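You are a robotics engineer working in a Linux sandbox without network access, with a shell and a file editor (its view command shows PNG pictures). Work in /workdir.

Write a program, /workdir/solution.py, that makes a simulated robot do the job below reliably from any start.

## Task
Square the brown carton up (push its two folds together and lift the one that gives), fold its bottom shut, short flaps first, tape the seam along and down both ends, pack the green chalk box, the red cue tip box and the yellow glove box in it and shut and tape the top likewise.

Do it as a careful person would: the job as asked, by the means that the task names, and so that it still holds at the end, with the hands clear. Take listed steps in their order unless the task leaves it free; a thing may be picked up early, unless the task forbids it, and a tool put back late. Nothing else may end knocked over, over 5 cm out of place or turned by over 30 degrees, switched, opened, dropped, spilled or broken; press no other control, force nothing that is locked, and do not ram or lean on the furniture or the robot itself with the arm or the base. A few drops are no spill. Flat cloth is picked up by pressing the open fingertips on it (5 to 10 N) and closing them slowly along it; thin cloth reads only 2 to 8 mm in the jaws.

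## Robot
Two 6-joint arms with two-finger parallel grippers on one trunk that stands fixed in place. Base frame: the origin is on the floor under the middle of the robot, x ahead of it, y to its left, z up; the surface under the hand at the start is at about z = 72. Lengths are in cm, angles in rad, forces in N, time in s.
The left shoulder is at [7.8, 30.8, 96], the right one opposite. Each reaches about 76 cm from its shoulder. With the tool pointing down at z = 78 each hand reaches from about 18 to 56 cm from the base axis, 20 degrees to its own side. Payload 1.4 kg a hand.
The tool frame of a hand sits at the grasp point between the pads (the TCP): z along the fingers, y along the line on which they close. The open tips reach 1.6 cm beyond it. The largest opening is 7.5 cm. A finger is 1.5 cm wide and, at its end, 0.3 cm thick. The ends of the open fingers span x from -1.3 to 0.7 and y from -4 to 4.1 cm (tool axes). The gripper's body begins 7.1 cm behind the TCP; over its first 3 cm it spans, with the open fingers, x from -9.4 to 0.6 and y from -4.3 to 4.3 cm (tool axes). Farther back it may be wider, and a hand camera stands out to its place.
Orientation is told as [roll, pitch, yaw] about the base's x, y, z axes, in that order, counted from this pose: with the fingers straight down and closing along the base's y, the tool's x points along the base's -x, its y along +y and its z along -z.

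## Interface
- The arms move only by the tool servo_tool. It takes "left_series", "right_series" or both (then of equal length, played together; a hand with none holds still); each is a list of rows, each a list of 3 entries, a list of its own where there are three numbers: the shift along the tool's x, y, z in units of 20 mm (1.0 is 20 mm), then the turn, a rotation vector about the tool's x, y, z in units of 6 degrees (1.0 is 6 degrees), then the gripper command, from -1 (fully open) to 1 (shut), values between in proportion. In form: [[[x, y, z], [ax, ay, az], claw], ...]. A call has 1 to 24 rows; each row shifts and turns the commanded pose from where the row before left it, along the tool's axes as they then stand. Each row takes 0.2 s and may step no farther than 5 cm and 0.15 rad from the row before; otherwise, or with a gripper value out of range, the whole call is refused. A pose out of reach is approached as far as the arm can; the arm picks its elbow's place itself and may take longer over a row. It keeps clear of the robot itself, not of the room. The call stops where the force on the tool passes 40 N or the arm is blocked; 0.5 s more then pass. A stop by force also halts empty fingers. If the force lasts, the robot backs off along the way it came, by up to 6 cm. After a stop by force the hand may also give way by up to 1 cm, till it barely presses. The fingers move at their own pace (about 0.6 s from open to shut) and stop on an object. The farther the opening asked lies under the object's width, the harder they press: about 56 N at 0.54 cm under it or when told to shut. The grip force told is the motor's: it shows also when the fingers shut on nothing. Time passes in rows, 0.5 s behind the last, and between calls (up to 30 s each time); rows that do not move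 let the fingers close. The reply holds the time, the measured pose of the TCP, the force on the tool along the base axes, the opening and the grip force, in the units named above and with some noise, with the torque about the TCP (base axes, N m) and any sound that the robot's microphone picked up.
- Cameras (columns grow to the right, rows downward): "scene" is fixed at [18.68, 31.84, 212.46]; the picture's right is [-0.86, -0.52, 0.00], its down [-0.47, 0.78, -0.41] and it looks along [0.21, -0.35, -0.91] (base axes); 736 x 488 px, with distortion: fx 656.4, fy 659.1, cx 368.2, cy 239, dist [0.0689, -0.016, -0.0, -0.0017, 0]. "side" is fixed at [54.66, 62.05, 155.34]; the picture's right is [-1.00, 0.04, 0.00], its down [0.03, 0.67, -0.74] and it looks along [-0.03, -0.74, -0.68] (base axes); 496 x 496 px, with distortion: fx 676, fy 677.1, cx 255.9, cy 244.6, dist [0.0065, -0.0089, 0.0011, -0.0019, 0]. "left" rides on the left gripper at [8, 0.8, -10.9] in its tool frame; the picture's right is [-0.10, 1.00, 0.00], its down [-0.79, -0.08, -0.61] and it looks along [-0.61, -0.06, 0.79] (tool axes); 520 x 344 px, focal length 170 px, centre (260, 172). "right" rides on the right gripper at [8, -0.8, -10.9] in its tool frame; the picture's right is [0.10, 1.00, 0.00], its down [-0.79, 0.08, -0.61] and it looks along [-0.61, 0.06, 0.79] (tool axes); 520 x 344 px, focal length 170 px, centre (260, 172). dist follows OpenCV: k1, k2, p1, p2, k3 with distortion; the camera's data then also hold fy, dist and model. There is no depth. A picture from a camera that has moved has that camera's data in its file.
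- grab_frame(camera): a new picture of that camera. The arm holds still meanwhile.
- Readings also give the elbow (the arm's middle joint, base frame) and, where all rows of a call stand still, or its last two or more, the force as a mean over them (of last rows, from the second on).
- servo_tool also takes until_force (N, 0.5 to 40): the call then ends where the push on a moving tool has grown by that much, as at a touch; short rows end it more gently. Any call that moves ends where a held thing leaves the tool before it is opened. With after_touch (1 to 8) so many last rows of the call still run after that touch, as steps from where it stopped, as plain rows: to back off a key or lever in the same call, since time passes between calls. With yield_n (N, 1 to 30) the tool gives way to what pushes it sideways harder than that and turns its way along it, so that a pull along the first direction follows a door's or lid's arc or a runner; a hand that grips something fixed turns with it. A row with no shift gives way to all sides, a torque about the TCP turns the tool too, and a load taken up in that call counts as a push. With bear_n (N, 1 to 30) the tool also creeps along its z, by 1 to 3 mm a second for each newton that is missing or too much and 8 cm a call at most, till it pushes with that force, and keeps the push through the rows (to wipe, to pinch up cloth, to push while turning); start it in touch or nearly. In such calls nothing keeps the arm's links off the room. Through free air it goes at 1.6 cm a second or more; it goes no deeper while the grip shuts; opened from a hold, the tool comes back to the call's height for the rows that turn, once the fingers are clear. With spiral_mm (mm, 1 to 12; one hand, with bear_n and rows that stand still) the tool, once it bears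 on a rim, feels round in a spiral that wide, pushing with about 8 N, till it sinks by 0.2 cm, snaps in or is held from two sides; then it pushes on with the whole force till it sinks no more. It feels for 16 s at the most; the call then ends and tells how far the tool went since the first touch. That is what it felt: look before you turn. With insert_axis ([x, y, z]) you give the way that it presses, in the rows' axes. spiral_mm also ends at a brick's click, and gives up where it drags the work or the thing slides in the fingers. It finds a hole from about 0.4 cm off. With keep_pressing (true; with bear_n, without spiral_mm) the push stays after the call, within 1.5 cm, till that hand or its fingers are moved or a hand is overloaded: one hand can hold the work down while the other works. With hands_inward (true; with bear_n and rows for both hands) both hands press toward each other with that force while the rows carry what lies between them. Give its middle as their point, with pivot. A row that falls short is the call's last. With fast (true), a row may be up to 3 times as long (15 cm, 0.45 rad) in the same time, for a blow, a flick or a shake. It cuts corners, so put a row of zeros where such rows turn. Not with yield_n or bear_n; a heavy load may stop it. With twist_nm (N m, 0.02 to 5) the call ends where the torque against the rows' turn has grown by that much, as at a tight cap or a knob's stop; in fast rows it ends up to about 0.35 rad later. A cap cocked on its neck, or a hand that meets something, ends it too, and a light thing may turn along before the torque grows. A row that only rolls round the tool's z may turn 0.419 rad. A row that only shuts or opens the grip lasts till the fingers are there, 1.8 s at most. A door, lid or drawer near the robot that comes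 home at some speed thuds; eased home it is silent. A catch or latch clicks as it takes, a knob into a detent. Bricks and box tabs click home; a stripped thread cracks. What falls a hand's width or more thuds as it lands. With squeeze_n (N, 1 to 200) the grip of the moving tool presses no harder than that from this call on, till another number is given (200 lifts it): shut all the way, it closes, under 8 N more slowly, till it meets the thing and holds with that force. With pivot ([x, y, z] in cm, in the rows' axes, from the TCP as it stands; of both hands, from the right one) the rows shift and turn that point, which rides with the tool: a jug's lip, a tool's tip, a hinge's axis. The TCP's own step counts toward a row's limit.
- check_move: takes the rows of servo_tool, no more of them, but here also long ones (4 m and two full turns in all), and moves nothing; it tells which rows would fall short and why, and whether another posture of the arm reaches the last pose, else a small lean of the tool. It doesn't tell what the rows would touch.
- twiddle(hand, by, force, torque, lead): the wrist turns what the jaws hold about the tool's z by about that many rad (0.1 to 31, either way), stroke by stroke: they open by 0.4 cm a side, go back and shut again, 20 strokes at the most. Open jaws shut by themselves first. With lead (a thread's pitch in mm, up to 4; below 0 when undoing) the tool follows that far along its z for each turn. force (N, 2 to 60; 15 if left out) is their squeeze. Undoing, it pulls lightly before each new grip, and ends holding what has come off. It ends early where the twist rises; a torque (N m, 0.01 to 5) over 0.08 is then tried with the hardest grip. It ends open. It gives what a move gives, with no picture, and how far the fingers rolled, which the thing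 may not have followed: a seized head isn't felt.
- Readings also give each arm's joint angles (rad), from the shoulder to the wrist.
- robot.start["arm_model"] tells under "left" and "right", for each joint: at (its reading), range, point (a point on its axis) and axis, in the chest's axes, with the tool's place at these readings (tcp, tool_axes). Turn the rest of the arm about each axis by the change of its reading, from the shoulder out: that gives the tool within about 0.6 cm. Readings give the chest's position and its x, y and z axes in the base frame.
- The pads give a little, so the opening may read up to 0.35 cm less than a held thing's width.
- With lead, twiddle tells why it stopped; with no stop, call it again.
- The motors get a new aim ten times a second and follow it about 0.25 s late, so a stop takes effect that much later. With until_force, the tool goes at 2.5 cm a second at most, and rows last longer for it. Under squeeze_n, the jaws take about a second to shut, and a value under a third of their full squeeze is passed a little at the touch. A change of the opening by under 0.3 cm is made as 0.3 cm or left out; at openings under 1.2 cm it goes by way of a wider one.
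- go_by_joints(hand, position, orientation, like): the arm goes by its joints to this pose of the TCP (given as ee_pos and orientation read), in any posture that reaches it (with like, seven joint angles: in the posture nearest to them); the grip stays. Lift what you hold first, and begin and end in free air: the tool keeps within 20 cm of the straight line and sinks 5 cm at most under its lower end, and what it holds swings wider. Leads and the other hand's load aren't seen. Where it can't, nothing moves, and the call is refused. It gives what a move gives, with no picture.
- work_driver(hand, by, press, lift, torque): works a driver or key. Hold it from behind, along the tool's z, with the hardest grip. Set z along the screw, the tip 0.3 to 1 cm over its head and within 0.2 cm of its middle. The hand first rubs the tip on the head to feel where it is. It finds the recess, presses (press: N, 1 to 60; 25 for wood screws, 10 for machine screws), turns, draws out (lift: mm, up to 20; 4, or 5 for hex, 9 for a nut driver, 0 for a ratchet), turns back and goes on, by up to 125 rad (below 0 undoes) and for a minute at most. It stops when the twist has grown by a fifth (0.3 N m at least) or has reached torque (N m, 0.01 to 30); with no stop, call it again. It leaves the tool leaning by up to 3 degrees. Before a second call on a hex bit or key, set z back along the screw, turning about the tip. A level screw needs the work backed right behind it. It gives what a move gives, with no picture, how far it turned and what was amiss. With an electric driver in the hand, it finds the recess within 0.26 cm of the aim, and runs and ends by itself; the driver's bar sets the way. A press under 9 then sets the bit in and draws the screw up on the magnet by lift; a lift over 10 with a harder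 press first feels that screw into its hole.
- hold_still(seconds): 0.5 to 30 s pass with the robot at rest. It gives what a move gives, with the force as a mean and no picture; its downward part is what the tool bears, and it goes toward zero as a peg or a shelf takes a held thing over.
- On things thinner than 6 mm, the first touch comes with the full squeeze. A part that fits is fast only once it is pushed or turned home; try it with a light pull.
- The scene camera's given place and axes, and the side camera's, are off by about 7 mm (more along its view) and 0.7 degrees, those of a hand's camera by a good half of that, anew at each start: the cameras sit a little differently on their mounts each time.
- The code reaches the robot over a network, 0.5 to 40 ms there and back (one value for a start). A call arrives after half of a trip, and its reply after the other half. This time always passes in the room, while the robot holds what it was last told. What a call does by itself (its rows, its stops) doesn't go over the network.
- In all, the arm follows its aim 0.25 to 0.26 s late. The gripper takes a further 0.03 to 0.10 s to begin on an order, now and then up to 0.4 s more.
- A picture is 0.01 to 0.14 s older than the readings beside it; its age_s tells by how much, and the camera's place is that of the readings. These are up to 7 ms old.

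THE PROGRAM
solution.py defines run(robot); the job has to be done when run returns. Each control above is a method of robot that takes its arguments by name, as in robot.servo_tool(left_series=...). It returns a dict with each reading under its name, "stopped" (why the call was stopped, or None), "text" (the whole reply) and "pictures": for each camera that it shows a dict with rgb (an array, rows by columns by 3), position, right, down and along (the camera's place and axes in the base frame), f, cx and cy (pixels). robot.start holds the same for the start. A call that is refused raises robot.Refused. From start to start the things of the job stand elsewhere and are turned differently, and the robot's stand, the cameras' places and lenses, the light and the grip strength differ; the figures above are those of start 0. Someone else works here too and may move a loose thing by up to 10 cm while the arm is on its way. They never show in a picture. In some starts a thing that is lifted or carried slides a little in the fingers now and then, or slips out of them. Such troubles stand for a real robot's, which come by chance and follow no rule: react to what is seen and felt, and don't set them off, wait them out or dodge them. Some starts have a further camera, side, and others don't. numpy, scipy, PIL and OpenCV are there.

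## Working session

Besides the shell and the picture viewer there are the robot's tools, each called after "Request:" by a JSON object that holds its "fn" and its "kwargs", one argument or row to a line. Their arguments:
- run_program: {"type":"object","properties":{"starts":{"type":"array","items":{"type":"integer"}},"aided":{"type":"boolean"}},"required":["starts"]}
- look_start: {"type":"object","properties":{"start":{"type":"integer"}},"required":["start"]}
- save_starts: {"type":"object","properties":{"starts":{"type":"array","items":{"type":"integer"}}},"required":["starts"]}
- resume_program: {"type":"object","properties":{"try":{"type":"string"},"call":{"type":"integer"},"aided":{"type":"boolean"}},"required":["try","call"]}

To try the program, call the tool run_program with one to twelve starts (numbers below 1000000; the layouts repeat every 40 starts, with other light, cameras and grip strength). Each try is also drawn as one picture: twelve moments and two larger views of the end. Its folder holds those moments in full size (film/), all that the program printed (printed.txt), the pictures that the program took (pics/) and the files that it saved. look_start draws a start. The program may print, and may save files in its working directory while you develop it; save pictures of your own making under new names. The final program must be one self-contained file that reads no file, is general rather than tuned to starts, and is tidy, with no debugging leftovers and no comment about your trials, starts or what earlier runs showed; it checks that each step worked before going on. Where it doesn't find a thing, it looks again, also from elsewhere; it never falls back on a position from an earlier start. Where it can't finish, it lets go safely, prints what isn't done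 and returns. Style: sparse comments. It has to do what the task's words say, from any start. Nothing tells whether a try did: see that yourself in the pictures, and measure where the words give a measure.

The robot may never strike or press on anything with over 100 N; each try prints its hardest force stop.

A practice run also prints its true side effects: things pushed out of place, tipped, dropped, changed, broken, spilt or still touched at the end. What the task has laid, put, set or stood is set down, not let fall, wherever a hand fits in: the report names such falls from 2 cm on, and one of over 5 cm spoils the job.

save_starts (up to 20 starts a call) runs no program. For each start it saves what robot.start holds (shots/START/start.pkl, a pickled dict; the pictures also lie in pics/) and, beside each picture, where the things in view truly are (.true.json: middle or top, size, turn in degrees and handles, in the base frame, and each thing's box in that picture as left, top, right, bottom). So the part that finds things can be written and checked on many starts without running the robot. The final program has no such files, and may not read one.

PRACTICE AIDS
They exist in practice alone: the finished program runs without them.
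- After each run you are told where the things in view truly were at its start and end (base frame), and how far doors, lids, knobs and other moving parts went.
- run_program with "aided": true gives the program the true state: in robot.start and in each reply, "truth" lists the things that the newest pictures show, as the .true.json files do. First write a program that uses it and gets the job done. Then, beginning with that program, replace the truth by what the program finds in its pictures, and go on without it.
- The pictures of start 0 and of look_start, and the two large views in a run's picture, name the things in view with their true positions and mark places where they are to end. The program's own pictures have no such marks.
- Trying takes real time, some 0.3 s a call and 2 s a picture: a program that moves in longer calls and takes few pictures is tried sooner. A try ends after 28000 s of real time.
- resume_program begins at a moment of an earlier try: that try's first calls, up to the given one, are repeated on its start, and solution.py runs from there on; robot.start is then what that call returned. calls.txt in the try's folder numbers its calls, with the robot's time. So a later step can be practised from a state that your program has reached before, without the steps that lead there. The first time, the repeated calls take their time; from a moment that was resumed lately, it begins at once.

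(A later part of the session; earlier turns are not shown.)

```bash
cd /workdir; ls; wc -l src/*.py; grep -n "^def \|^class \|    def " src/f_steps.py src/h_job.py src/g_bench.py src/e_things.py | cut -c1-150
```

```text
__pycache__
dev
pics
runs
shots
solution.py
src
start0
state
tab.py
v
   346 src/a_geo.py
   272 src/b_arm.py
   131 src/c_see.py
   181 src/d_fit.py
   204 src/e_things.py
   732 src/f_steps.py
   231 src/g_bench.py
   540 src/h_job.py
  2637 total
src/f_steps.py:10:def lone(options, ready, act):
src/f_steps.py:14:def better(plans):
src/f_steps.py:18:def dragging(carton, goal, blocks):
src/f_steps.py:32:    def act(arms):
src/f_steps.py:43:def near_fold(carton, angle):
src/f_steps.py:48:def strength(h, P, R, push):
src/f_steps.py:53:def shoved(carton):
src/f_steps.py:57:def squaring(flat, blocks, higher=0, squeeze=32):
src/f_steps.py:84:    def act(arms):
src/f_steps.py:85:        def given():
src/f_steps.py:90:        def press(up, left, right):
src/f_steps.py:93:        def arc(*stations):
src/f_steps.py:131:def on_end_wall(carton, R, angle, gap):
src/f_steps.py:138:def overfolding(carton, blocks):
src/f_steps.py:154:    def arc(angles, force):
src/f_steps.py:157:    def act(arms):
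src/f_steps.py:169:def carry(arms, h, ways):
src/f_steps.py:182:def standing_up(carton, goal, blocks, safe):
src/f_steps.py:199:        def pose(angle, at, up):
src/f_steps.py:214:        def act(arms, h=h, ways=ways, x=(*end[i, :2], goal[2] + wrap(yaw[i] - whole, 180))):
src/f_steps.py:222:def shifting(carton, goal, blocks, safe):
src/f_steps.py:246:            def act(arms, h=h, ways=ways, x=(*end[i, :2], carton.x[2] + yaw[i])):
src/f_steps.py:258:def bend(arms, h, carton, k, at, first=0, backed=True):
src/f_steps.py:276:def spreading(carton, blocks):
src/f_steps.py:288:    def at(out, up=0, force=0):
src/f_steps.py:291:    def act(arms):
src/f_steps.py:298:def over_end(carton, k, R, aside, angle, opening=7.5, gap=.2):
src/f_steps.py:309:def folding_shorts(carton, blocks):
src/f_steps.py:330:    def at(h, angle, opening=7.5, gap=.2, up=0):
src/f_steps.py:334:    def push(arms, h, backed):
src/f_steps.py:341:    def act(arms):
src/f_steps.py:362:def folding_long(carton, k, blocks):
src/f_steps.py:370:    def at(R, back, angle, gap=.2):
src/f_steps.py:386:    def act(arms):
src/f_steps.py:411:def taping(carton, blocks, slip=None):
src/f_steps.py:418:    def gun(along, up, pitch, forward=0, down=0, roller=ROLLER, aside=0):
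src/f_steps.py:439:    def act(arms):
src/f_steps.py:442:        def roll(*places):
src/f_steps.py:450:        def seam(*stations):
src/f_steps.py:455:        def listen():
src/f_steps.py:493:def taking(gun, blocks):
src/f_steps.py:498:    def act(arms):
src/f_steps.py:512:def press_and_drag(arms, h, p, shift, force=7):
src/f_steps.py:521:def astray(gun, poses, goal, blocks):
src/f_steps.py:527:def nudging(gun, goal, blocks):
src/f_steps.py:541:    def act(arms):
src/f_steps.py:552:def hauling(gun, goal, blocks):
src/f_steps.py:568:    def act(arms):
src/f_steps.py:575:def on_axle(carton, blocks, path, result):
src/f_steps.py:582:    def axle(x, along, height, tilt, _, share=1):
src/f_steps.py:585:    def hand(h, R, follow, station, gap, force):
src/f_steps.py:601:    def at(station, force, gap=0):
src/f_steps.py:604:    def act(arms):
src/f_steps.py:621:def rolling(carton, blocks):
src/f_steps.py:627:def hoisting(carton, goal, blocks):
src/f_steps.py:636:def sliding(box, goal, blocks):
src/f_steps.py:647:        def act(arms, h=h, p=P[i]):
src/f_steps.py:655:def grasps(box, flip, lean, offset):
src/f_steps.py:661:def picking(options, h, box, p, R, then):
src/f_steps.py:663:    def act(arms):
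src/f_steps.py:676:def lifting(box, goal, blocks):
src/f_steps.py:693:def packing(carton, box, blocks):
src/f_steps.py:718:def lowering(carton, planned, box, h, ways):
src/f_steps.py:723:    def act(arms):
src/h_job.py:5:def cheapest(poses, cost, check, tries=25, enough=.9):
src/h_job.py:23:def least(plans, enough=0):
src/h_job.py:33:def reach(poses):
src/h_job.py:37:def unless(allowed):
src/h_job.py:41:class Job:
src/h_job.py:42:    def __init__(self, robot):
src/h_job.py:49:    def get_ready(self, plan, thing):
src/h_job.py:60:    def perform(self, thing, planner):
src/h_job.py:84:    def step(self, thing, planner, doubt=1.5):
src/h_job.py:91:    def recover(self, thing):
src/h_job.py:106:    def until(self, done, act, thing, tries=3):
src/h_job.py:121:    def tip(self, planner):
src/h_job.py:134:    def standing_up(self, carton, blocks):
src/h_job.py:139:    def grid(self, back, along, turns):
src/h_job.py:144:    def loose_boxes(self):
src/h_job.py:147:    def crowding(self, points):
src/h_job.py:152:    def blocking(self, zone):
src/h_job.py:155:    def slides(self, box, blocks):
src/h_job.py:161:    def lifts(self, box, blocks):
src/h_job.py:167:    def parking(self, box, zone, blocks):
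src/h_job.py:169:        def clear(points):
src/h_job.py:172:        def check(x):
src/h_job.py:184:    def clearing(self, zone):
src/h_job.py:197:    def squaring_zone(self, x):
src/h_job.py:204:    def room_to_square(self, carton, blocks):
src/h_job.py:208:    def squaring_place(self):
src/h_job.py:223:        def check(x):
src/h_job.py:233:    def way_to(self, x):
src/h_job.py:239:    def room_to_close(self, carton, gone, enough=0):
src/h_job.py:249:    def working_place(self):
src/h_job.py:258:        def check(x):
src/h_job.py:265:    def gun_place(self, carton, blocks):
src/h_job.py:279:    def slide(self, box, goal):
src/h_job.py:285:    def topple(self, box):
src/h_job.py:292:    def clear(self, zone):
src/h_job.py:296:        def done():
src/h_job.py:300:        def act():
src/h_job.py:309:    def square(self):
src/h_job.py:312:        def planner():
src/h_job.py:317:        def act():
src/h_job.py:334:    def drag(self, goal):
src/h_job.py:338:    def shift(self, spare=.6):
src/h_job.py:342:        def act():
src/h_job.py:349:    def workable(self, carton, spare):
src/h_job.py:355:    def stand_up(self):
src/h_job.py:361:        def act():
src/h_job.py:368:    def move_gun(self, goal, good, tries=7):
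src/h_job.py:371:        def act():
src/h_job.py:377:    def fold(self):
src/h_job.py:382:        def act():
src/h_job.py:395:    def tape(self):
src/h_job.py:399:        def goal():
src/h_job.py:402:        def act():
src/h_job.py:414:        def done():
src/h_job.py:419:    def room_to_turn(self, carton):
src/h_job.py:423:    def turning_place(self):
src/h_job.py:432:    def turn_over(self):
src/h_job.py:435:        def act():
src/h_job.py:446:    def packing_places(self, box, enough):
src/h_job.py:467:        def check(x):
src/h_job.py:477:    def pack(self, box):
src/h_job.py:480:        def planner():
src/h_job.py:483:        def done():
src/h_job.py:488:        def act():
src/h_job.py:504:    def put_gun_back(self):
src/h_job.py:514:    def begin(self):
src/h_job.py:518:    def rest(self):
src/h_job.py:522:    def steps(self):
src/h_job.py:530:def run(robot):
src/g_bench.py:18:class Bench:
src/g_bench.py:21:    def __init__(self, arms):
src/g_bench.py:27:    def blocks(self, *without):
src/g_bench.py:31:    def inside(self, points):
src/g_bench.py:35:    def safe(self, points):
src/g_bench.py:38:    def go(self, h, goal):
src/g_bench.py:47:    def set_down(self, h, way=None):
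src/g_bench.py:59:    def tour(self):
src/g_bench.py:72:    def survey(self):
src/g_bench.py:90:    def furnish(self, away, tent):
src/g_bench.py:97:    def fence(self):
src/g_bench.py:102:    def search(self, thing, sights, where):
src/g_bench.py:109:    def search_at(self, thing, sights, at, blocks):
src/g_bench.py:115:    def find(self, thing, sights, where):
src/g_bench.py:123:    def behold(self):
src/g_bench.py:127:    def glance(self, thing, doubt=1, around=False):
src/g_bench.py:144:    def slip(self):
src/g_bench.py:146:        def shape(x):
src/g_bench.py:161:    def tape_seen(self, carton):
src/g_bench.py:169:    def watch(self, h, thing, avoid=NOTHING, variant=0):
src/g_bench.py:192:    def look(self, thing, doubt=1.5):
src/g_bench.py:204:    def adopt(self, carton):
src/g_bench.py:207:    def seek(self, *states):
src/g_bench.py:217:    def identify(self, *states):
src/e_things.py:5:class Thing:
src/e_things.py:9:    def __init__(self, x):
src/e_things.py:13:    def at(self):
src/e_things.py:17:    def axes(self):
src/e_things.py:20:    def but(self, values, first=0):
src/e_things.py:26:    def blocks(self):
src/e_things.py:29:    def outline(self, x=None):
src/e_things.py:34:    def rim(self):
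src/e_things.py:41:    def meeting(self, poses, blocks, margin=1):
src/e_things.py:46:    def toward(self, goals, count):
src/e_things.py:49:    def carried(self, start, p, R):
src/e_things.py:54:    def gap(self, x):
src/e_things.py:59:class Box(Thing):
src/e_things.py:62:    def __init__(self, paint):
src/e_things.py:67:    def height(self):
src/e_things.py:71:    def on_edge(self):
src/e_things.py:74:    def tipped(self):
src/e_things.py:79:    def parts(self):
src/e_things.py:82:    def shape(self, x):
src/e_things.py:86:def drum(middle, radius, height):
src/e_things.py:98:class Gun(Thing):
src/e_things.py:104:    def middle(x):
src/e_things.py:107:    def near(self, x, far, turned):
src/e_things.py:110:    def parts(self):
src/e_things.py:115:    def rim(self):
src/e_things.py:119:    def shape(self, x):
src/e_things.py:123:class Carton(Thing):
src/e_things.py:127:    def parts(self):
src/e_things.py:130:    def shape(self, x):
src/e_things.py:135:class Lying(Carton):
src/e_things.py:139:    def tipped(self):
src/e_things.py:142:    def sheets(self, x):
src/e_things.py:149:class Standing(Carton):
src/e_things.py:156:    def spread(self):
src/e_things.py:160:    def taped(self):
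src/e_things.py:163:    def __init__(self, x, upright=False):
src/e_things.py:167:    def sheets(self, x):
src/e_things.py:177:    def rim(self):
src/e_things.py:180:    def tipped(self):
src/e_things.py:183:    def side(self, k):
src/e_things.py:188:    def on_flap(self, k, angle, radius, gap):
src/e_things.py:195:class Toppled(Carton):
src/e_things.py:199:    def tipped(self):
src/e_things.py:202:    def sheets(self, x):
```

```bash
cd /workdir; cat src/e_things.py
```

```text
# ---------------------------------------------------------------- the things on the table

class Thing:
    """Something whose numbers x begin with its place and turn on the table."""
    turns, ahead, floor = (0, -22, 22), 0, 0

    def __init__(self, x):
        self.x = vec(*x)

    @property
    def at(self):
        return vec(self.x[0], self.x[1], TABLE)

    @property
    def axes(self):
        return spin(2, self.x[2] * DEG)

    def but(self, values, first=0):
        """A copy with some of the numbers changed."""
        other = copy.copy(self)
        other.x = np.r_[self.x[:first], values, self.x[first + np.size(values):]]
        return other

    def blocks(self):
        return [b @ self.axes.T + [self.at, 0 * Z, 0 * Z, 0 * Z] for b in self.parts()]

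    def outline(self, x=None):
        """Points that cover its foot, for any number of poses."""
        x = self.x if x is None else x
        return place(x[..., :1] * X + x[..., 1:2] * Y + (TABLE + 1) * Z, spin(2, x[..., 2] * DEG), self.rim())

    def rim(self):
        corners = np.vstack([SIGNS @ b for b in self.parts()])
        low, high = corners.min(0), corners.max(0)
        xs, ys = (np.linspace(a, b, int((b - a) / 2.5) + 2) for a, b in zip(low[:2], high[:2]))
        return np.vstack([np.transpose(combinations(*grid, [0])) for grid in (
            (xs, ys[[0, -1]]), (xs[[0, -1]], ys[1:-1]), (xs[2:-1:2], ys[2:-1:2]))])

    def meeting(self, poses, blocks, margin=1):
        """How much more than now its foot reaches into the blocks, at the worst pose of each way."""
        worst = np.max([intrusion(self.outline(x), blocks, margin) for x in poses], 0)
        return np.maximum(worst - intrusion(self.outline(), blocks, margin), 0)

    def toward(self, goals, count):
        return [self.x[:3] + u * (goals[..., :3] - self.x[:3]) for u in np.arange(1, count + 1) / count]

    def carried(self, start, p, R):
        """Its pose on the table under a hand that took it at the start."""
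        Q = R @ start.R.T
        return vec(*(p + Q @ (self.at - start.p))[:2], bearing(Q @ self.axes[:, 0]))

    def gap(self, x):
        """How far (cm) its ends lie from where they would be at x."""
        return norm(self.outline() - self.outline(x), axis=-1).max(-1)


class Box(Thing):
    spread, turns, across, least, pressure = (1, 1, 12), (0, 45, 90, 135), 5, .25, 7

    def __init__(self, paint):
        super().__init__([0, 0, 0])
        self.name, self.paint, self.size = paint + ' box', paint, BOXES[paint]

    @property
    def height(self):
        return self.size[2]

    @property
    def on_edge(self):
        return self.size[2] > self.size[1]

    def tipped(self):
        other = self.but([])
        other.size = self.size[[0, 2, 1]]
        return other

    def parts(self):
        return [block((self.floor + self.height / 2) * Z, *np.diag(self.size / 2))]

    def shape(self, x):
        return {self.paint: posed(x, faces((self.floor + self.height / 2) * Z, self.size))}


def drum(middle, radius, height):
    """The top and the side of an upright cylinder as four-cornered pieces."""
    rim = middle + radius * heading(np.arange(0, 361, 40))
    return np.concatenate([disc(middle, radius), np.stack([rim[:-1], rim[1:], rim[1:] - height * Z, rim[:-1] - height * Z], 1)])


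ROLLER = vec(10.4, -5.9, 3)
STRIP = vec([[4.1, 3.5, .6], [4.1, 3.5, 5.3], [11.3, -5.1, 5.3], [11.3, -5.1, .6]])
GUN_PAINTS = {'roll': np.concatenate([drum(5.4 * Z, 5.45, 4.9), STRIP]), 'dark': drum(ROLLER + 2.6 * Z, 1.3, 5.2),
              'red': np.concatenate([disc(5.45 * Z, 3.75), faces(vec(-13, -2.6, 2.9), vec(12, 1.9, 2.8))])}


class Gun(Thing):
    """It lies on its side; its axes start under the roll's middle, with x toward the nose."""
    name, paint, spread, height, across, least = 'tape gun', 'roll', (1, 1, 5), 4, 10, .25
    turns = 0, -12, 12, -24, 24

    @staticmethod
    def middle(x):
        return x[..., :2] + (spin(2, x[..., 2] * DEG) @ vec(-3.7, -.9, 0))[..., :2]

    def near(self, x, far, turned):
        return norm(self.middle(self.x) - self.middle(x)) < far and abs(self.x[2] - x[2]) < turned

    def parts(self):
        return [block(2.8 * Z, 5.4 * heading(a), 3.1 * heading(a + 90), 2.8 * Z) for a in (0, 60, 120)] + [
            block(vec(7.4, -4.9, 2.9), 4.2 * X, 2.2 * Y, 2.9 * Z),
            block(vec(7, -1.4, 2.9), 5.6 * heading(-50), heading(40), 2.9 * Z), block(vec(-12.2, -2.6, 2.2), 6.9 * X, Y, 2.2 * Z)]

    def rim(self):
        return np.vstack([5.4 * heading(np.arange(0, 360, 30)), np.linspace([-6, -2.6, 0], [-19.1, -2.6, 0], 5),
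                          vec([0, 0, 0], [4.3, -6.5, 0], [7.8, -7, 0], [11.6, -7, 0], [11.6, -4.5, 0], [8.9, -2.3, 0], [6.5, .6, 0])])

    def shape(self, x):
        return {paint: posed(x, pieces) for paint, pieces in GUN_PAINTS.items()}


class Carton(Thing):
    """Made of sheets, each given by its middle and two half edges."""
    name, paint, least, upright, taped = 'carton', 'brown', .55, False, False

    def parts(self):
        return [block(m, a, b, .2 * unit(np.cross(a, b))) for m, a, b in zip(*(s[0] for s in self.sheets(self.x[None])))]

    def shape(self, x):
        m, a, b = self.sheets(x)
        return {'brown': posed(x, np.stack([m - a - b, m + a - b, m + a + b, m - a + b], -2))}


class Lying(Carton):
    """On its front wall, whose middle is its place; x[3] is how far its end walls have risen."""
    spread, height, across, ahead = (1, 1, 3, 2), .8, 22, 7.5

    def tipped(self):
        return Standing([*self.x[:3], 0, 0, 0, 0, 0])

    def sheets(self, x):
        rise = tilted(X, Z, x[:, 3])
        end = (11 + .3 * rise[:, 2:]) * X
        ring = np.stack([.8 * Z - end, -end, end, end + 15 * rise + .8 * Z, 15 * rise + .8 * Z - end, .8 * Z - end], 1)
        return (ring[:, 1:] + ring[:, :-1]) / 2, np.diff(ring, axis=1) / 2, np.broadcast_to(12.55 * Y, (len(x), 5, 3))


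class Standing(Carton):
    """x[3] is its skew, and x[4:] are the angles of its upper flaps: the short ones, then the long ones.

    Only a long flap that is half shut shows well in its outline; the others are known from what the hands have done."""
    height, across = 8, 16

    @property
    def spread(self):
        return np.r_[1, 1, 4, 3, .01, .01, np.where((self.x[6:] > 8) & (self.x[6:] < 89), 10, .01)]

    @property
    def taped(self):
        return self.x[6:].min() > 89

    def __init__(self, x, upright=False):
        super().__init__(x)
        self.upright, self.top = upright, 10.7 if upright else 18.1

    def sheets(self, x):
        long, short = np.broadcast_to(11.3 * X, (len(x), 3)), 7.7 * heading(x[:, 3] - 90)
        out, along = np.stack([long, -long, short, -short], 1), np.stack([short, -short, -long, long], 1)
        flap, wall = 3.75 * tilted(Z, unit(np.cross(along, Z)), x[:, 4:]), 0 * out + self.top / 2 * Z
        hinge = out * [.98, .97, 1] + (self.top - vec(.7, .7, .3, .3))[:, None] * Z
        found = [(out + wall, along, wall), (hinge + flap, .96 * along, flap)]
        if self.upright:
            found.append((0 * out[:, :1] + .6 * Z, long[:, None], short[:, None]))
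        return [np.concatenate(column, 1) for column in zip(*found)]

    def rim(self):
        return Thing.rim(self.but([0, 90, 90, 90, 90], 3))

    def tipped(self):
        return Toppled([*(self.at + 8.7 * self.axes[:, 0])[:2], self.x[2]])

    def side(self, k):
        """The outward direction of wall k, and the middle of its flap's crease."""
        d = heading(self.x[2] + (0, 180, -90, 90)[k])
        return d, self.at + (11.1 * d + (self.top - .8) * Z if k < 2 else 7.4 * d + (self.top - .4) * Z)

    def on_flap(self, k, angle, radius, gap):
        """A point over the outer face of flap k, and that face's direction."""
        d, crease = self.side(k)
        face = tilted(d, Z, angle)
        return crease + radius * tilted(Z, -d, angle) + gap * face, face


class Toppled(Carton):
    """On an end wall, open toward its x."""
    spread, height, across = (1, 1, 4), 11, 16

    def tipped(self):
        return Standing([*(self.at - 8.4 * self.axes[:, 0])[:2], self.x[2], 0, 0, 0, 0, 0], True)

    def sheets(self, x):
        m, a, b = (s[..., ::-1] for s in self.tipped().sheets(np.zeros((len(x), 8))))
        return m + [-9.1, 0, 11.4], a, b
```

```bash
cd /workdir; sed -n 255,360p src/f_steps.py; echo ......; sed -n 650,732p src/f_steps.py; echo ......; sed -n 41,135p src/h_job.py; echo ....; sed -n 375,540p src/h_job.py
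```

```text
# ---------------------------------------------------------------- folding and taping

def bend(arms, h, carton, k, at, first=0, backed=True):
    """Push a flap in along its arc, as hard as its crease asks for; the other hand bears against that."""
    d, force = carton.side(k)[0], 4
    for angle in np.linspace(first, 90, 2 + int(85 - first) // 15)[1:]:
        way, face, along = at(angle), tilted(d, Z, angle), tilted(Z, -d, angle)
        push = -face if way.force is None else way.force
        for _ in range(4):
            arms.move(step=.7, **{h: way._replace(force=force * push), OTHER[h]: Way(force=-force * backed * (push @ d) * d)})
            off, before = arms.pose(h)[0] - arms.goal(h)[0], force
            behind = 5.5 * np.arctan2(-off @ push, 5.5 + off @ along)
            force = np.clip(force + .8 * behind / arms.give(h, unit(push)) / (push @ push), 1, 12)
            if behind < .8 or force < before + 1:
                break
        if behind > (1 if angle > 70 else 1.8) or norm(off) > 3.5:
            raise Trouble('a flap does not go down')
        carton.x[4 + k] = max(carton.x[4 + k], angle - 45)


def spreading(carton, blocks):
    """The fingertips bend both long flaps outward a little, since one that leans in bars the short flaps' way."""
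    R, options, found = cone(-Z, (0, 15, 30, 45)), {}, {}
    i, along = combinations(range(len(R)), (-6, 0, 6))
    R, walls = R[i], blocks + carton.blocks()
    for h, k in zip(HANDS, (2, 3)):
        d = carton.side(k)[0]
        P = tcp(carton.on_flap(k, 0, 5.3, -.3)[0] + along[:, None] * carton.side(0)[0], R, d)
        stages = [Stage(P - 1.8 * d + up * Z, R, walls) for up in (5, 0)] + [Stage(P + 2 * d, R, blocks)]
        options[h], found[h] = rate(h, stages, R[:, 2, 2] + 1 + abs(along) / 20), (P, d)
    *picks, spare = pair(options['left'], options['right'], [(0, 0), (1, 1)])

    def at(out, up=0, force=0):
        return {h: Way(P[i] + out * d + up * Z, R[i], 0, force * d) for (h, (P, d)), i in zip(found.items(), picks)}

    def act(arms):
        for station in (-1.8,), (0,), (2, 0, 3), (2, 0, 3), (-1.8,), (-1.8, 5):
            arms.move(step=.8, rows=5, **at(*station))

    return Plan(spare, at(-1.8, 5), act)


def over_end(carton, k, R, aside, angle, opening=7.5, gap=.2):
    """The TCP for the inner finger to push short flap k; past 90 degrees the jaws straddle the end wall."""
    d, crease = carton.side(k)
    y = R[..., 1] * np.sign(R[..., 1] @ d)[..., None]
    aside = np.cross(d, Z) * np.asarray(aside)[..., None]
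    if angle > 90:
        return tcp(crease + (.4 + gap) * d - 3.5 * Z + aside - y * opening / 2 + y * Z * opening, R)
    point = carton.on_flap(k, angle, np.interp(angle, [0, 90], [6, 5.3]), gap + .4)[0]
    return tcp(point + aside + y * (opening / 2 + .3 * np.cos(angle * DEG)), R)


def folding_shorts(carton, blocks):
    """Each hand folds a short flap in, and then both clamp them far past flat, so that they stay down.

    The right hand steadies the carton for the first flap, and that flap, held between the walls, keeps it square."""
    options, found, end = {}, {}, {'left': 0, 'right': 1}
    walls, steady = blocks + carton.blocks()[6:8], carton.x[5] < 12
    for h, k in end.items():
        d = carton.side(k)[0]
        side, lean, flip, aside = combinations(np.arange(-40, 41, 5), (0, 8, 16), (1, -1), range(-3, 4))
        square = turn(d, side) @ frame(-Z, y=flip[:, None] * d)
        R = turn(np.cross(Z, d), lean) @ square
        pinch = tcp(carton.on_flap(k, 0, 4.5, .2)[0], square)
        stages = [Stage(over_end(carton, k, R, aside, *at), R, walls, 7.5)
                  for at in ((0, 7.5, 2.5), (45, 7.5, 1), (90, 7.5, .5), (150, 2.6, 0))]
        if h == 'right':
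            stages += [Stage(pinch - back * square[..., 2], square, walls, 4) for back in (0, 5)]
        options[h], found[h] = rate(h, stages, (lean + 12 * abs(aside)) / 50 + abs(side) / 80), (R, aside, square, pinch)
    *picks, spare = pair(options['left'], options['right'], [(0, 5), (2, 4), (3, 4), (3, 0), (3, 2), (3, 3), (2, 2)])
    found = {h: [column[i] for column in found[h]] for h, i in zip(HANDS, picks)}
    square, pinch = found['right'][2:]

    def at(h, angle, opening=7.5, gap=.2, up=0):
        R, aside = found[h][:2]
        return Way(over_end(carton, end[h], R, aside, angle, opening, gap) + up * Z, R, opening)

    def push(arms, h, backed):
        arms.move(step=1.2, **{h: at(h, 0, gap=.8)})
        bend(arms, h, carton, end[h], partial(at, h), 0, backed)
        arms.move(step=.6, **{h: [at(h, 110, 7.5, 1.8, 1.5)._replace(force=-5 * Z), at(h, 110, 6.2, .2, 1.2)]})
        if (arms.pose(h)[0] - arms.goal(h)[0])[2] > 1.5:
            raise Trouble('the fingers do not get over an end wall')

    def act(arms):
        if steady:
            arms.move(step=1.2, right=Way(pinch))
            arms.grip('right', 0, 30)
        push(arms, 'left', steady)
        if steady:
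            arms.grip('right', 4)
            wait = at('right', 0, gap=2.5)
            arms.move(right=[Way(pinch - 5 * square[:, 2]), wait._replace(p=wait.p - 3 * wait.R[:, 2]), wait])
        push(arms, 'right', True)
        arms.move(step=.6, **{h: at(h, 125, 5.6, .2)._replace(force=-3 * Z) for h in HANDS})
        arms.move(rows=6, **{h: at(h, 150, 2.6, 0)._replace(force=0 * Z) for h in HANDS})
        arms.wait(6)
        arms.move(rows=4, **{h: at(h, 125, 6, 1) for h in HANDS})
        arms.move(step=1, **{h: [at(h, 90), at(h, 90, up=4)] for h in HANDS})
        return carton.but([92, 92], 4)

    return Plan(spare, {'left': at('left', 0, gap=2.5), 'right': Way(pinch - 5 * square[:, 2], square, 4) if steady
                        else at('right', 0, gap=2.5)}, act)

......

        plans.append(lone(options, {h: Way(P[i] + 2.5 * Z, R[i], 0)}, act))
    return better(plans)


def grasps(box, flip, lean, offset):
    """Poses of a hand that takes a box by its long sides."""
    along = flip[:, None] * box.axes[:, 0]
    return box.at + (box.height - .2) * Z + offset[:, None] * along, frame(tilted(-Z, along, lean), x=along)


def picking(options, h, box, p, R, then):
    """The plan for picking a box up; its action tells the hand and what is to follow."""
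    def act(arms):
        arms.move(step=1.2, **{h: Way(p)})
        arms.grip(h, 0, 15)
        if abs(arms.width(h) - box.size[1] + .2) > 1:
            raise Trouble(f'the fingers have not closed on the {box.name}')
        spine = (box.at + box.height / 2 * Z - p + np.outer((-1, 0, 1), box.axes[:, 0]) * (box.size[0] / 2 - 2)) @ R
        arms.load[h] = Load(1.5, spine[1], np.c_[spine, [3.1] * 3], box, Way(p, R, 7.5))
        arms.move(step=1.5, **{h: Way(p + 6 * Z)})
        return h, *then

    return lone(options, {h: Way(p + 5 * Z, R, 7.5)}, act)


def lifting(box, goal, blocks):
    """A hand takes a box up so that it can set it down at the goal."""
    flip, turned, lean, offset = combinations((1, -1), (0, 180), np.arange(-40, 41, 10), (-2, 0, 2))
    (grasp, G), Q, plans = grasps(box, flip, lean, offset), turn(Z, goal[2] + turned - box.x[2]), []
    P, R = vec(*goal[:2], TABLE) + apply(Q, grasp - box.at), Q @ G
    for h in HANDS:
        options = rate(h, [Stage(p + up * Z, r, blocks, 7.5) for p, r in ((grasp, G), (P, R)) for up in (0, 7)],
                       abs(lean) / 30 + abs(offset) / 8, 1)
        i = options.index[0]
        plans.append(picking(options, h, box, grasp[i], G[i], [Way(P[i], R[i], 7.5)]))
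    return better(plans)


# How far from the middle line and how high each box is to lie: two side by side, and the third across them.
SLOTS = {'green': (3.1, .8), 'red': (-3.1, .8), 'yellow': (0, 3.8)}


def packing(carton, box, blocks):
    """A hand takes a box up so that it can lower it into the carton."""
    u, v, (aside, floor), plans = carton.side(0)[0], carton.side(2)[0], SLOTS[box.paint], []
    choices = (((-40, -30, -20, -10, 0, 10), (-2.5, 0, 2.5), (-2.4, -1.2, 0, 1.2, 2.4), (0, .5, 1)) if aside
               else ((-5, 0, 10), (2.9, 3.5), (0,), (0, 1)))
    flip, way, lean, offset, along, slant = combinations((1, -1), (1, -1), *choices)
    b, down = way[:, None] * (u if aside else v), tilted(-Z, np.sign(aside) * v, 10 if aside else 0)
    (grasp, G), R = grasps(box, flip, lean, offset), frame(tilted(down, b, lean), x=b)
    centre = apply(np.swapaxes(G, 1, 2), box.at + box.height / 2 * Z - grasp)
    slot = carton.at + aside * v + along[:, None] * u + (floor + box.height / 2 + (.9 if aside else .5)) * Z + .3 * b * (not aside)
    rise = down / down[2] - (slant * np.tan(lean * DEG))[:, None] * b
    heights = np.linspace(0, 19 - floor, 6)
    P = [slot + k * rise - apply(R, centre) for k in heights]
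    corners = np.stack([slot + k * rise + end * box.size[0] / 2 * b for k in heights[:-1] for end in (1, -1)], 1)
    cost = (abs(lean) / 30 + abs(offset) / 8 + abs(along) / 5
            + 30 * np.maximum((1 if aside else .4) - distance(corners, carton.blocks()[:8]).min(1), 0))
    walls = blocks + carton.blocks()[:8]
    for h in HANDS:
        options = rate(h, [Stage(grasp + up * Z, G, walls, 7.5) for up in (5, 0)]
                       + [Stage(p, R, walls, box.size[1]) for p in P], cost, 1)
        i = options.index[0]
        plans.append(picking(options, h, box, grasp[i], G[i], [[Way(p[i], R[i]) for p in P[::-1]]]))
    return better(plans)


def lowering(carton, planned, box, h, ways):
    """The held box goes in along ways that were made for the carton as planned."""
    Q = carton.axes @ planned.axes.T
    ways = [Way(carton.at + Q @ (way.p - planned.at), Q @ way.R) for way in ways]

    def act(arms):
        arms.move(step=1.2, **{h: ways[1:-1]})
        arms.move(step=.7, **{h: ways[-1]})
        if arms.width(h) < 2.3 or (arms.pose(h)[0] - ways[-1].p)[2] > 2:
            raise Trouble(f'the {box.name} has not gone in')
        box.floor, arms.load[h] = SLOTS[box.paint][1], EMPTY
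        arms.grip(h, arms.width(h) + .9)
        arms.move(step=1.5, **{h: ways[-2::-1]})

    return Plan(1.5 - planned.gap(carton.x), {h: ways[0]}, act)
......
class Job:
    def __init__(self, robot):
        self.arms = Arms(robot)
        self.bench = Bench(self.arms)
        self.work, self.home, self.troubles = None, None, 0

    # ------------------------------------------------------------ doing a step

    def get_ready(self, plan, thing):
        arms, bench, hands = self.arms, self.bench, list(plan.ready)
        hulls = {h: hull(chain(h, joints(h, way.p, way.R)[0]), way.opening or 0, arms.load[h].balls) for h, way in plan.ready.items()}
        hands.sort(key=lambda h: -apart(hulls[h], arms.hull(OTHER[h])))
        first, sweep = hands[0], np.vstack([plan.sweep, hulls[hands[0]]])
        if apart(sweep, arms.hull(OTHER[first])) < 4.5:
            bench.watch(OTHER[first], thing, sweep)
        bench.go(first, plan.ready[first])
        if hands[1:] and bench.go(hands[1], plan.ready[hands[1]]):
            arms.travel(first, plan.ready[first], bench.blocks())

    def perform(self, thing, planner):
        """Plan a step, go to its start, make sure that the thing still lies there, and act."""
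        off = np.inf
        for _ in range(4):
            plan = planner()
            if plan.room < -1.2:
                raise Trouble('the arms have no room for it')
            self.get_ready(plan, thing)
            if off > 2:
                off = self.bench.glance(thing)
                if off is None:
                    before = thing.but([])
                    self.bench.look(thing)
                    off = max(before.gap(thing.x), 1)
                if off > .6:
                    continue
            try:
                return plan.act(self.arms)
            except Trouble:
                for h, way in plan.ready.items():
                    SHUNNED[h].append(way.R)
                raise
        raise Trouble(f'the {thing.name} does not stay in place')

    def step(self, thing, planner, doubt=1.5):
        """Do a step on a thing and look at what has come of it."""
        expected = self.perform(thing, planner)
        if expected is not None:
            thing.x = expected.x
        self.bench.look(thing, doubt)

    def recover(self, thing):
        """Let go, put back what is still held, and look for what has slipped out."""
        arms, bench, things = self.arms, self.bench, [thing]
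        arms.wait(1)
        for h, load in arms.load.items():
            if load.thing and arms.width(h) < .8:
                load.thing.x, arms.load[h] = load.thing.carried(load.origin, *arms.pose(h)), EMPTY
                things += [load.thing] * (load.thing is not thing)
        arms.let_go()
        for h in filter(arms.carrying, HANDS):
            bench.set_down(h)
        for thing in things:
            with suppress(Trouble):
                bench.look(thing, 3)

    def until(self, done, act, thing, tries=3):
        """Act till it is done, recovering from trouble."""
        why = 'it does not get there'
        for _ in range(tries):
            if done():
                return
            try:
                act()
            except Trouble as trouble:
                why, self.troubles = str(trouble), self.troubles + 1
                print('Trouble:', why)
                self.recover(thing())
        if not done():
            raise Trouble(why)

    def tip(self, planner):
        """Tip the carton by a quarter turn, and see how far it has gone over."""
        bench, carton = self.bench, self.bench.carton
        further = [carton.tipped().tipped()] if isinstance(carton, Standing) else []
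        try:
            tipped = self.perform(carton, lambda: planner(carton, bench.blocks(carton)))
        except Trouble:
            self.arms.let_go()
            turns = (0, 60, -60) if isinstance(carton, Lying) else (0,)
            bench.identify(*bench.seek(carton, *(carton.tipped().but(carton.x[2] + a, 2) for a in turns), *further))
            raise
        bench.identify(tipped, carton, *further)

    def standing_up(self, carton, blocks):
        return standing_up(carton, self.work, blocks, self.bench.safe)
....
        self.until(good, act, lambda: gun, tries)

    def fold(self):
        bench, carton, tried = self.bench, self.bench.carton, []
        if carton.upright:
            self.work = self.working_place()

        def act():
            k = 2 if carton.x[6] < 36 else 3
            if carton.x[6:].min() < 25:
                self.shift(.3)
            if carton.x[4:6].min() > 85:
                return self.step(carton, lambda: folding_long(carton, k, bench.blocks(carton)))
            tried.append(True)
            if len(tried) % 2 == 0 and carton.x[6:].max() < 8:
                self.step(carton, lambda: spreading(carton, bench.blocks(carton)))
            self.step(carton, lambda: folding_shorts(carton, bench.blocks(carton)))

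        self.until(lambda: carton.x[4:6].min() > 85 and carton.x[6:].min() > 36, act, lambda: carton, 9)

    def tape(self):
        """Tape the seam, and once more while the strip has not sounded and looked whole."""
        bench, gun, carton, passes = self.bench, self.bench.gun, self.bench.carton, []

        def goal():
            return self.gun_place(carton, bench.blocks(gun, carton))

        def act():
            bench.look(gun)
            self.move_gun(goal, lambda: taking(gun, bench.blocks(gun)).room > .4 or gun.gap(goal()) < 1.5)
            self.perform(gun, lambda: taking(gun, bench.blocks(gun)))
            sounded = self.perform(carton, lambda: taping(carton, bench.blocks(carton), bench.slip))
            bench.set_down('right')
            bench.look(carton)
            seam, ends = np.split(bench.tape_seen(carton), [4])
            passes.append(int(sounded) + int(seam.min() > 0 and ends.min() > -.5))
            if not done():
                carton.x[6:] = 50

        def done():
            return sum(passes) >= 2 and passes[-1] > 0

        self.until(done, act, lambda: carton, 7)

    def room_to_turn(self, carton):
        blocks = self.bench.blocks(self.bench.carton)
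        return least([lambda: rolling(carton, blocks)] + [lambda: rolling(carton.tipped(), blocks)] * isinstance(carton, Standing))

    def turning_place(self):
        bench, carton = self.bench, self.bench.carton
        blocks, work = bench.blocks(carton), Standing([*self.work, 0, 0, 0, 0, 0])
        home = (work if isinstance(carton, Standing) else work.tipped()).x[:3]
        poses = home + np.transpose(combinations(np.arange(-8, 7, 2), np.arange(-8, 13, 2), (-10, -5, 0, 5, 10)))
        cost = (carton.gap(poses) / 4 + carton.but(home).gap(poses) / 2 + 10 * carton.meeting(carton.toward(poses, 3), blocks[1:])
                + unless(bench.inside(poses * [1, 1, 0]).min(1) > min(bench.inside(home * [1, 1, 0]).min(), 10) - 1))
        return cheapest(poses, cost, lambda x: min(self.room_to_turn(carton.but(x)), hoisting(carton, x, blocks).room + .6))

    def turn_over(self):
        bench = self.bench

        def act():
            carton = bench.carton
            self.clear(carton.tipped().outline())
            if self.room_to_turn(carton) < .2:
                goal = self.turning_place()
                if carton.gap(goal) > 1.5:
                    return self.step(carton, lambda: hoisting(carton, goal, bench.blocks(carton)))
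            self.tip(rolling)

        self.until(lambda: bench.carton.upright, act, lambda: bench.carton, 9)

    def packing_places(self, box, enough):
        """Where the carton and a box have to be for one hand to take the box and lower it in, or else to get nearer to that."""
        bench, carton, most = self.bench, self.bench.carton, 52 if SLOTS[box.paint][0] else 46
        blocks = bench.blocks(carton, box)
        back, along = bench.inside(carton.at)
        stands = np.vstack([carton.x[:3], self.grid((12, 15), np.arange(16, 70, 3), [carton.x[2]]),
                            self.grid((back, back + 4), along + vec(-8, -4, 4, 8, 13), [carton.x[2]])])
        stands = stands[carton.meeting(carton.toward(stands, 6), bench.blocks(carton)[1:] + [UNDER_PLATE]) < .15]
        spots = self.slides(box, blocks)
        spots = np.vstack([box.x, spots[box.gap(spots) < 18]])
        i, j = combinations(range(len(stands)), range(len(spots)))
        paths = np.linspace(box.at + Z, spots * [1, 1, 0] + (TABLE + 1) * Z, 8, axis=1)
        clear = np.array([distance(paths, carton.but(x).blocks()[:4]) for x in stands])
        far, barred = [], []
        for h in HANDS:
            stand, spot, out = ((x - BASE[h]) * [1, 1, 0] for x in (stands[i], spots[j], box.x))
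            far.append(np.maximum(norm(stand, axis=1) - most + 2, 0) + np.maximum(norm(spot, axis=1) - most, 0) * np.where(j, 1.5, 1))
            barred.append(5 * max(norm(out) - 74, 0) + (norm(out) > 64) * np.maximum(19 - abs(np.cross(stand, unit(out))[:, 2]), 0) * 2)
        cost = (6 * (i > 0) + carton.gap(stands)[i] / 4 + 4 * (j > 0) + box.gap(spots)[j] / 6 + np.min(far, 0) + np.min(barred, 0)
                + (j > 0) * (unless(clear.min(2).ravel() > 4.5) + np.maximum(9 - clear[..., -1].ravel(), 0)))

        def check(x):
            there = carton.but(x[:3])
            if not box.gap(x[3:]):
                return packing(there, box, blocks).room
            spare = 2 * sliding(box, x[3:], blocks + [grown(b, .6) for b in there.blocks()]).room - 1
            return spare if spare < -.5 else np.clip(packing(there, box.but(x[3:]), blocks).room, -.5, spare)

        found = cheapest(np.c_[stands[i], spots[j]], cost, check, 110, enough)
        return found[:3], found[3:]

    def pack(self, box):
        bench, carton, before = self.bench, self.bench.carton, self.troubles

        def planner():
            return packing(carton, box, bench.blocks(carton, box))

        def done():
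            if not box.floor and (abs((box.at - carton.at) @ carton.axes)[:2] < [9, 6]).all():
                box.floor = SLOTS[box.paint][1]
            return box.floor and not self.arms.carrying(*HANDS)

        def act():
            bench.look(box)
            if box.on_edge:
                return self.topple(box)
            wanted = .3 + .3 * min(self.troubles - before, 4)
            if planner().room < wanted:
                stand, spot = self.packing_places(box, wanted + .3)
                if carton.gap(stand) > 1.5:
                    return self.drag(stand)
                if box.gap(spot) > 1:
                    return self.slide(box, spot)
            planned, (h, ways) = carton.but([]), self.perform(box, planner)
            self.perform(carton, lambda: lowering(carton, planned, box, h, ways))

        self.until(done, act, lambda: carton, 16)

    def put_gun_back(self):
        """Under the plate it can hardly be turned, so it is lined up in front of that first; the roll's rim has to stay clear."""
        gun, home = self.bench.gun, self.home
        goal = min(vec(max(home.x[0], 15.4), *home.x[1:]), vec(home.x[0], min(home.x[1], -42.5), home.x[2]), key=home.gap)
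        before = vec(max(goal[0], 20), *goal[1:])
        self.bench.look(gun)
        with suppress(Trouble):
            self.move_gun(lambda: goal if gun.gap(before) < 3.5 or gun.x[0] < 18 else before, lambda: gun.near(home.x, 3.3, 15), 5)
        self.move_gun(lambda: goal, lambda: gun.near(home.x, 4.2, 22), 6)

    def begin(self):
        self.bench.survey()
        self.home, self.work = self.bench.gun.but([]), self.working_place()

    def rest(self):
        for h in HANDS:
            self.bench.go(h, TOUR[h][-1])

    def steps(self):
        return [('finding the things', self.begin), ('squaring the carton up', self.square), ('standing it up', self.stand_up),
                ('folding its bottom shut', self.fold), ('taping its bottom', self.tape), ('turning it over', self.turn_over),
                *((f'packing the {box.name}', lambda box=box: self.pack(box)) for box in self.bench.boxes),
                ('folding its top shut', self.fold), ('taping its top', self.tape),
                ('putting the tape gun back', self.put_gun_back), ('drawing the hands back', self.rest)]


def run(robot):
    job = Job(robot)
    steps = job.steps()
    for i, (name, step) in enumerate(steps):
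        try:
            step()
        except Trouble as trouble:
            print(f'Stopped while {name}: {trouble}. Not done:', '; '.join(name for name, _ in steps[i:]))
            job.arms.let_go()
            return
    print('The carton is packed and taped.')
```

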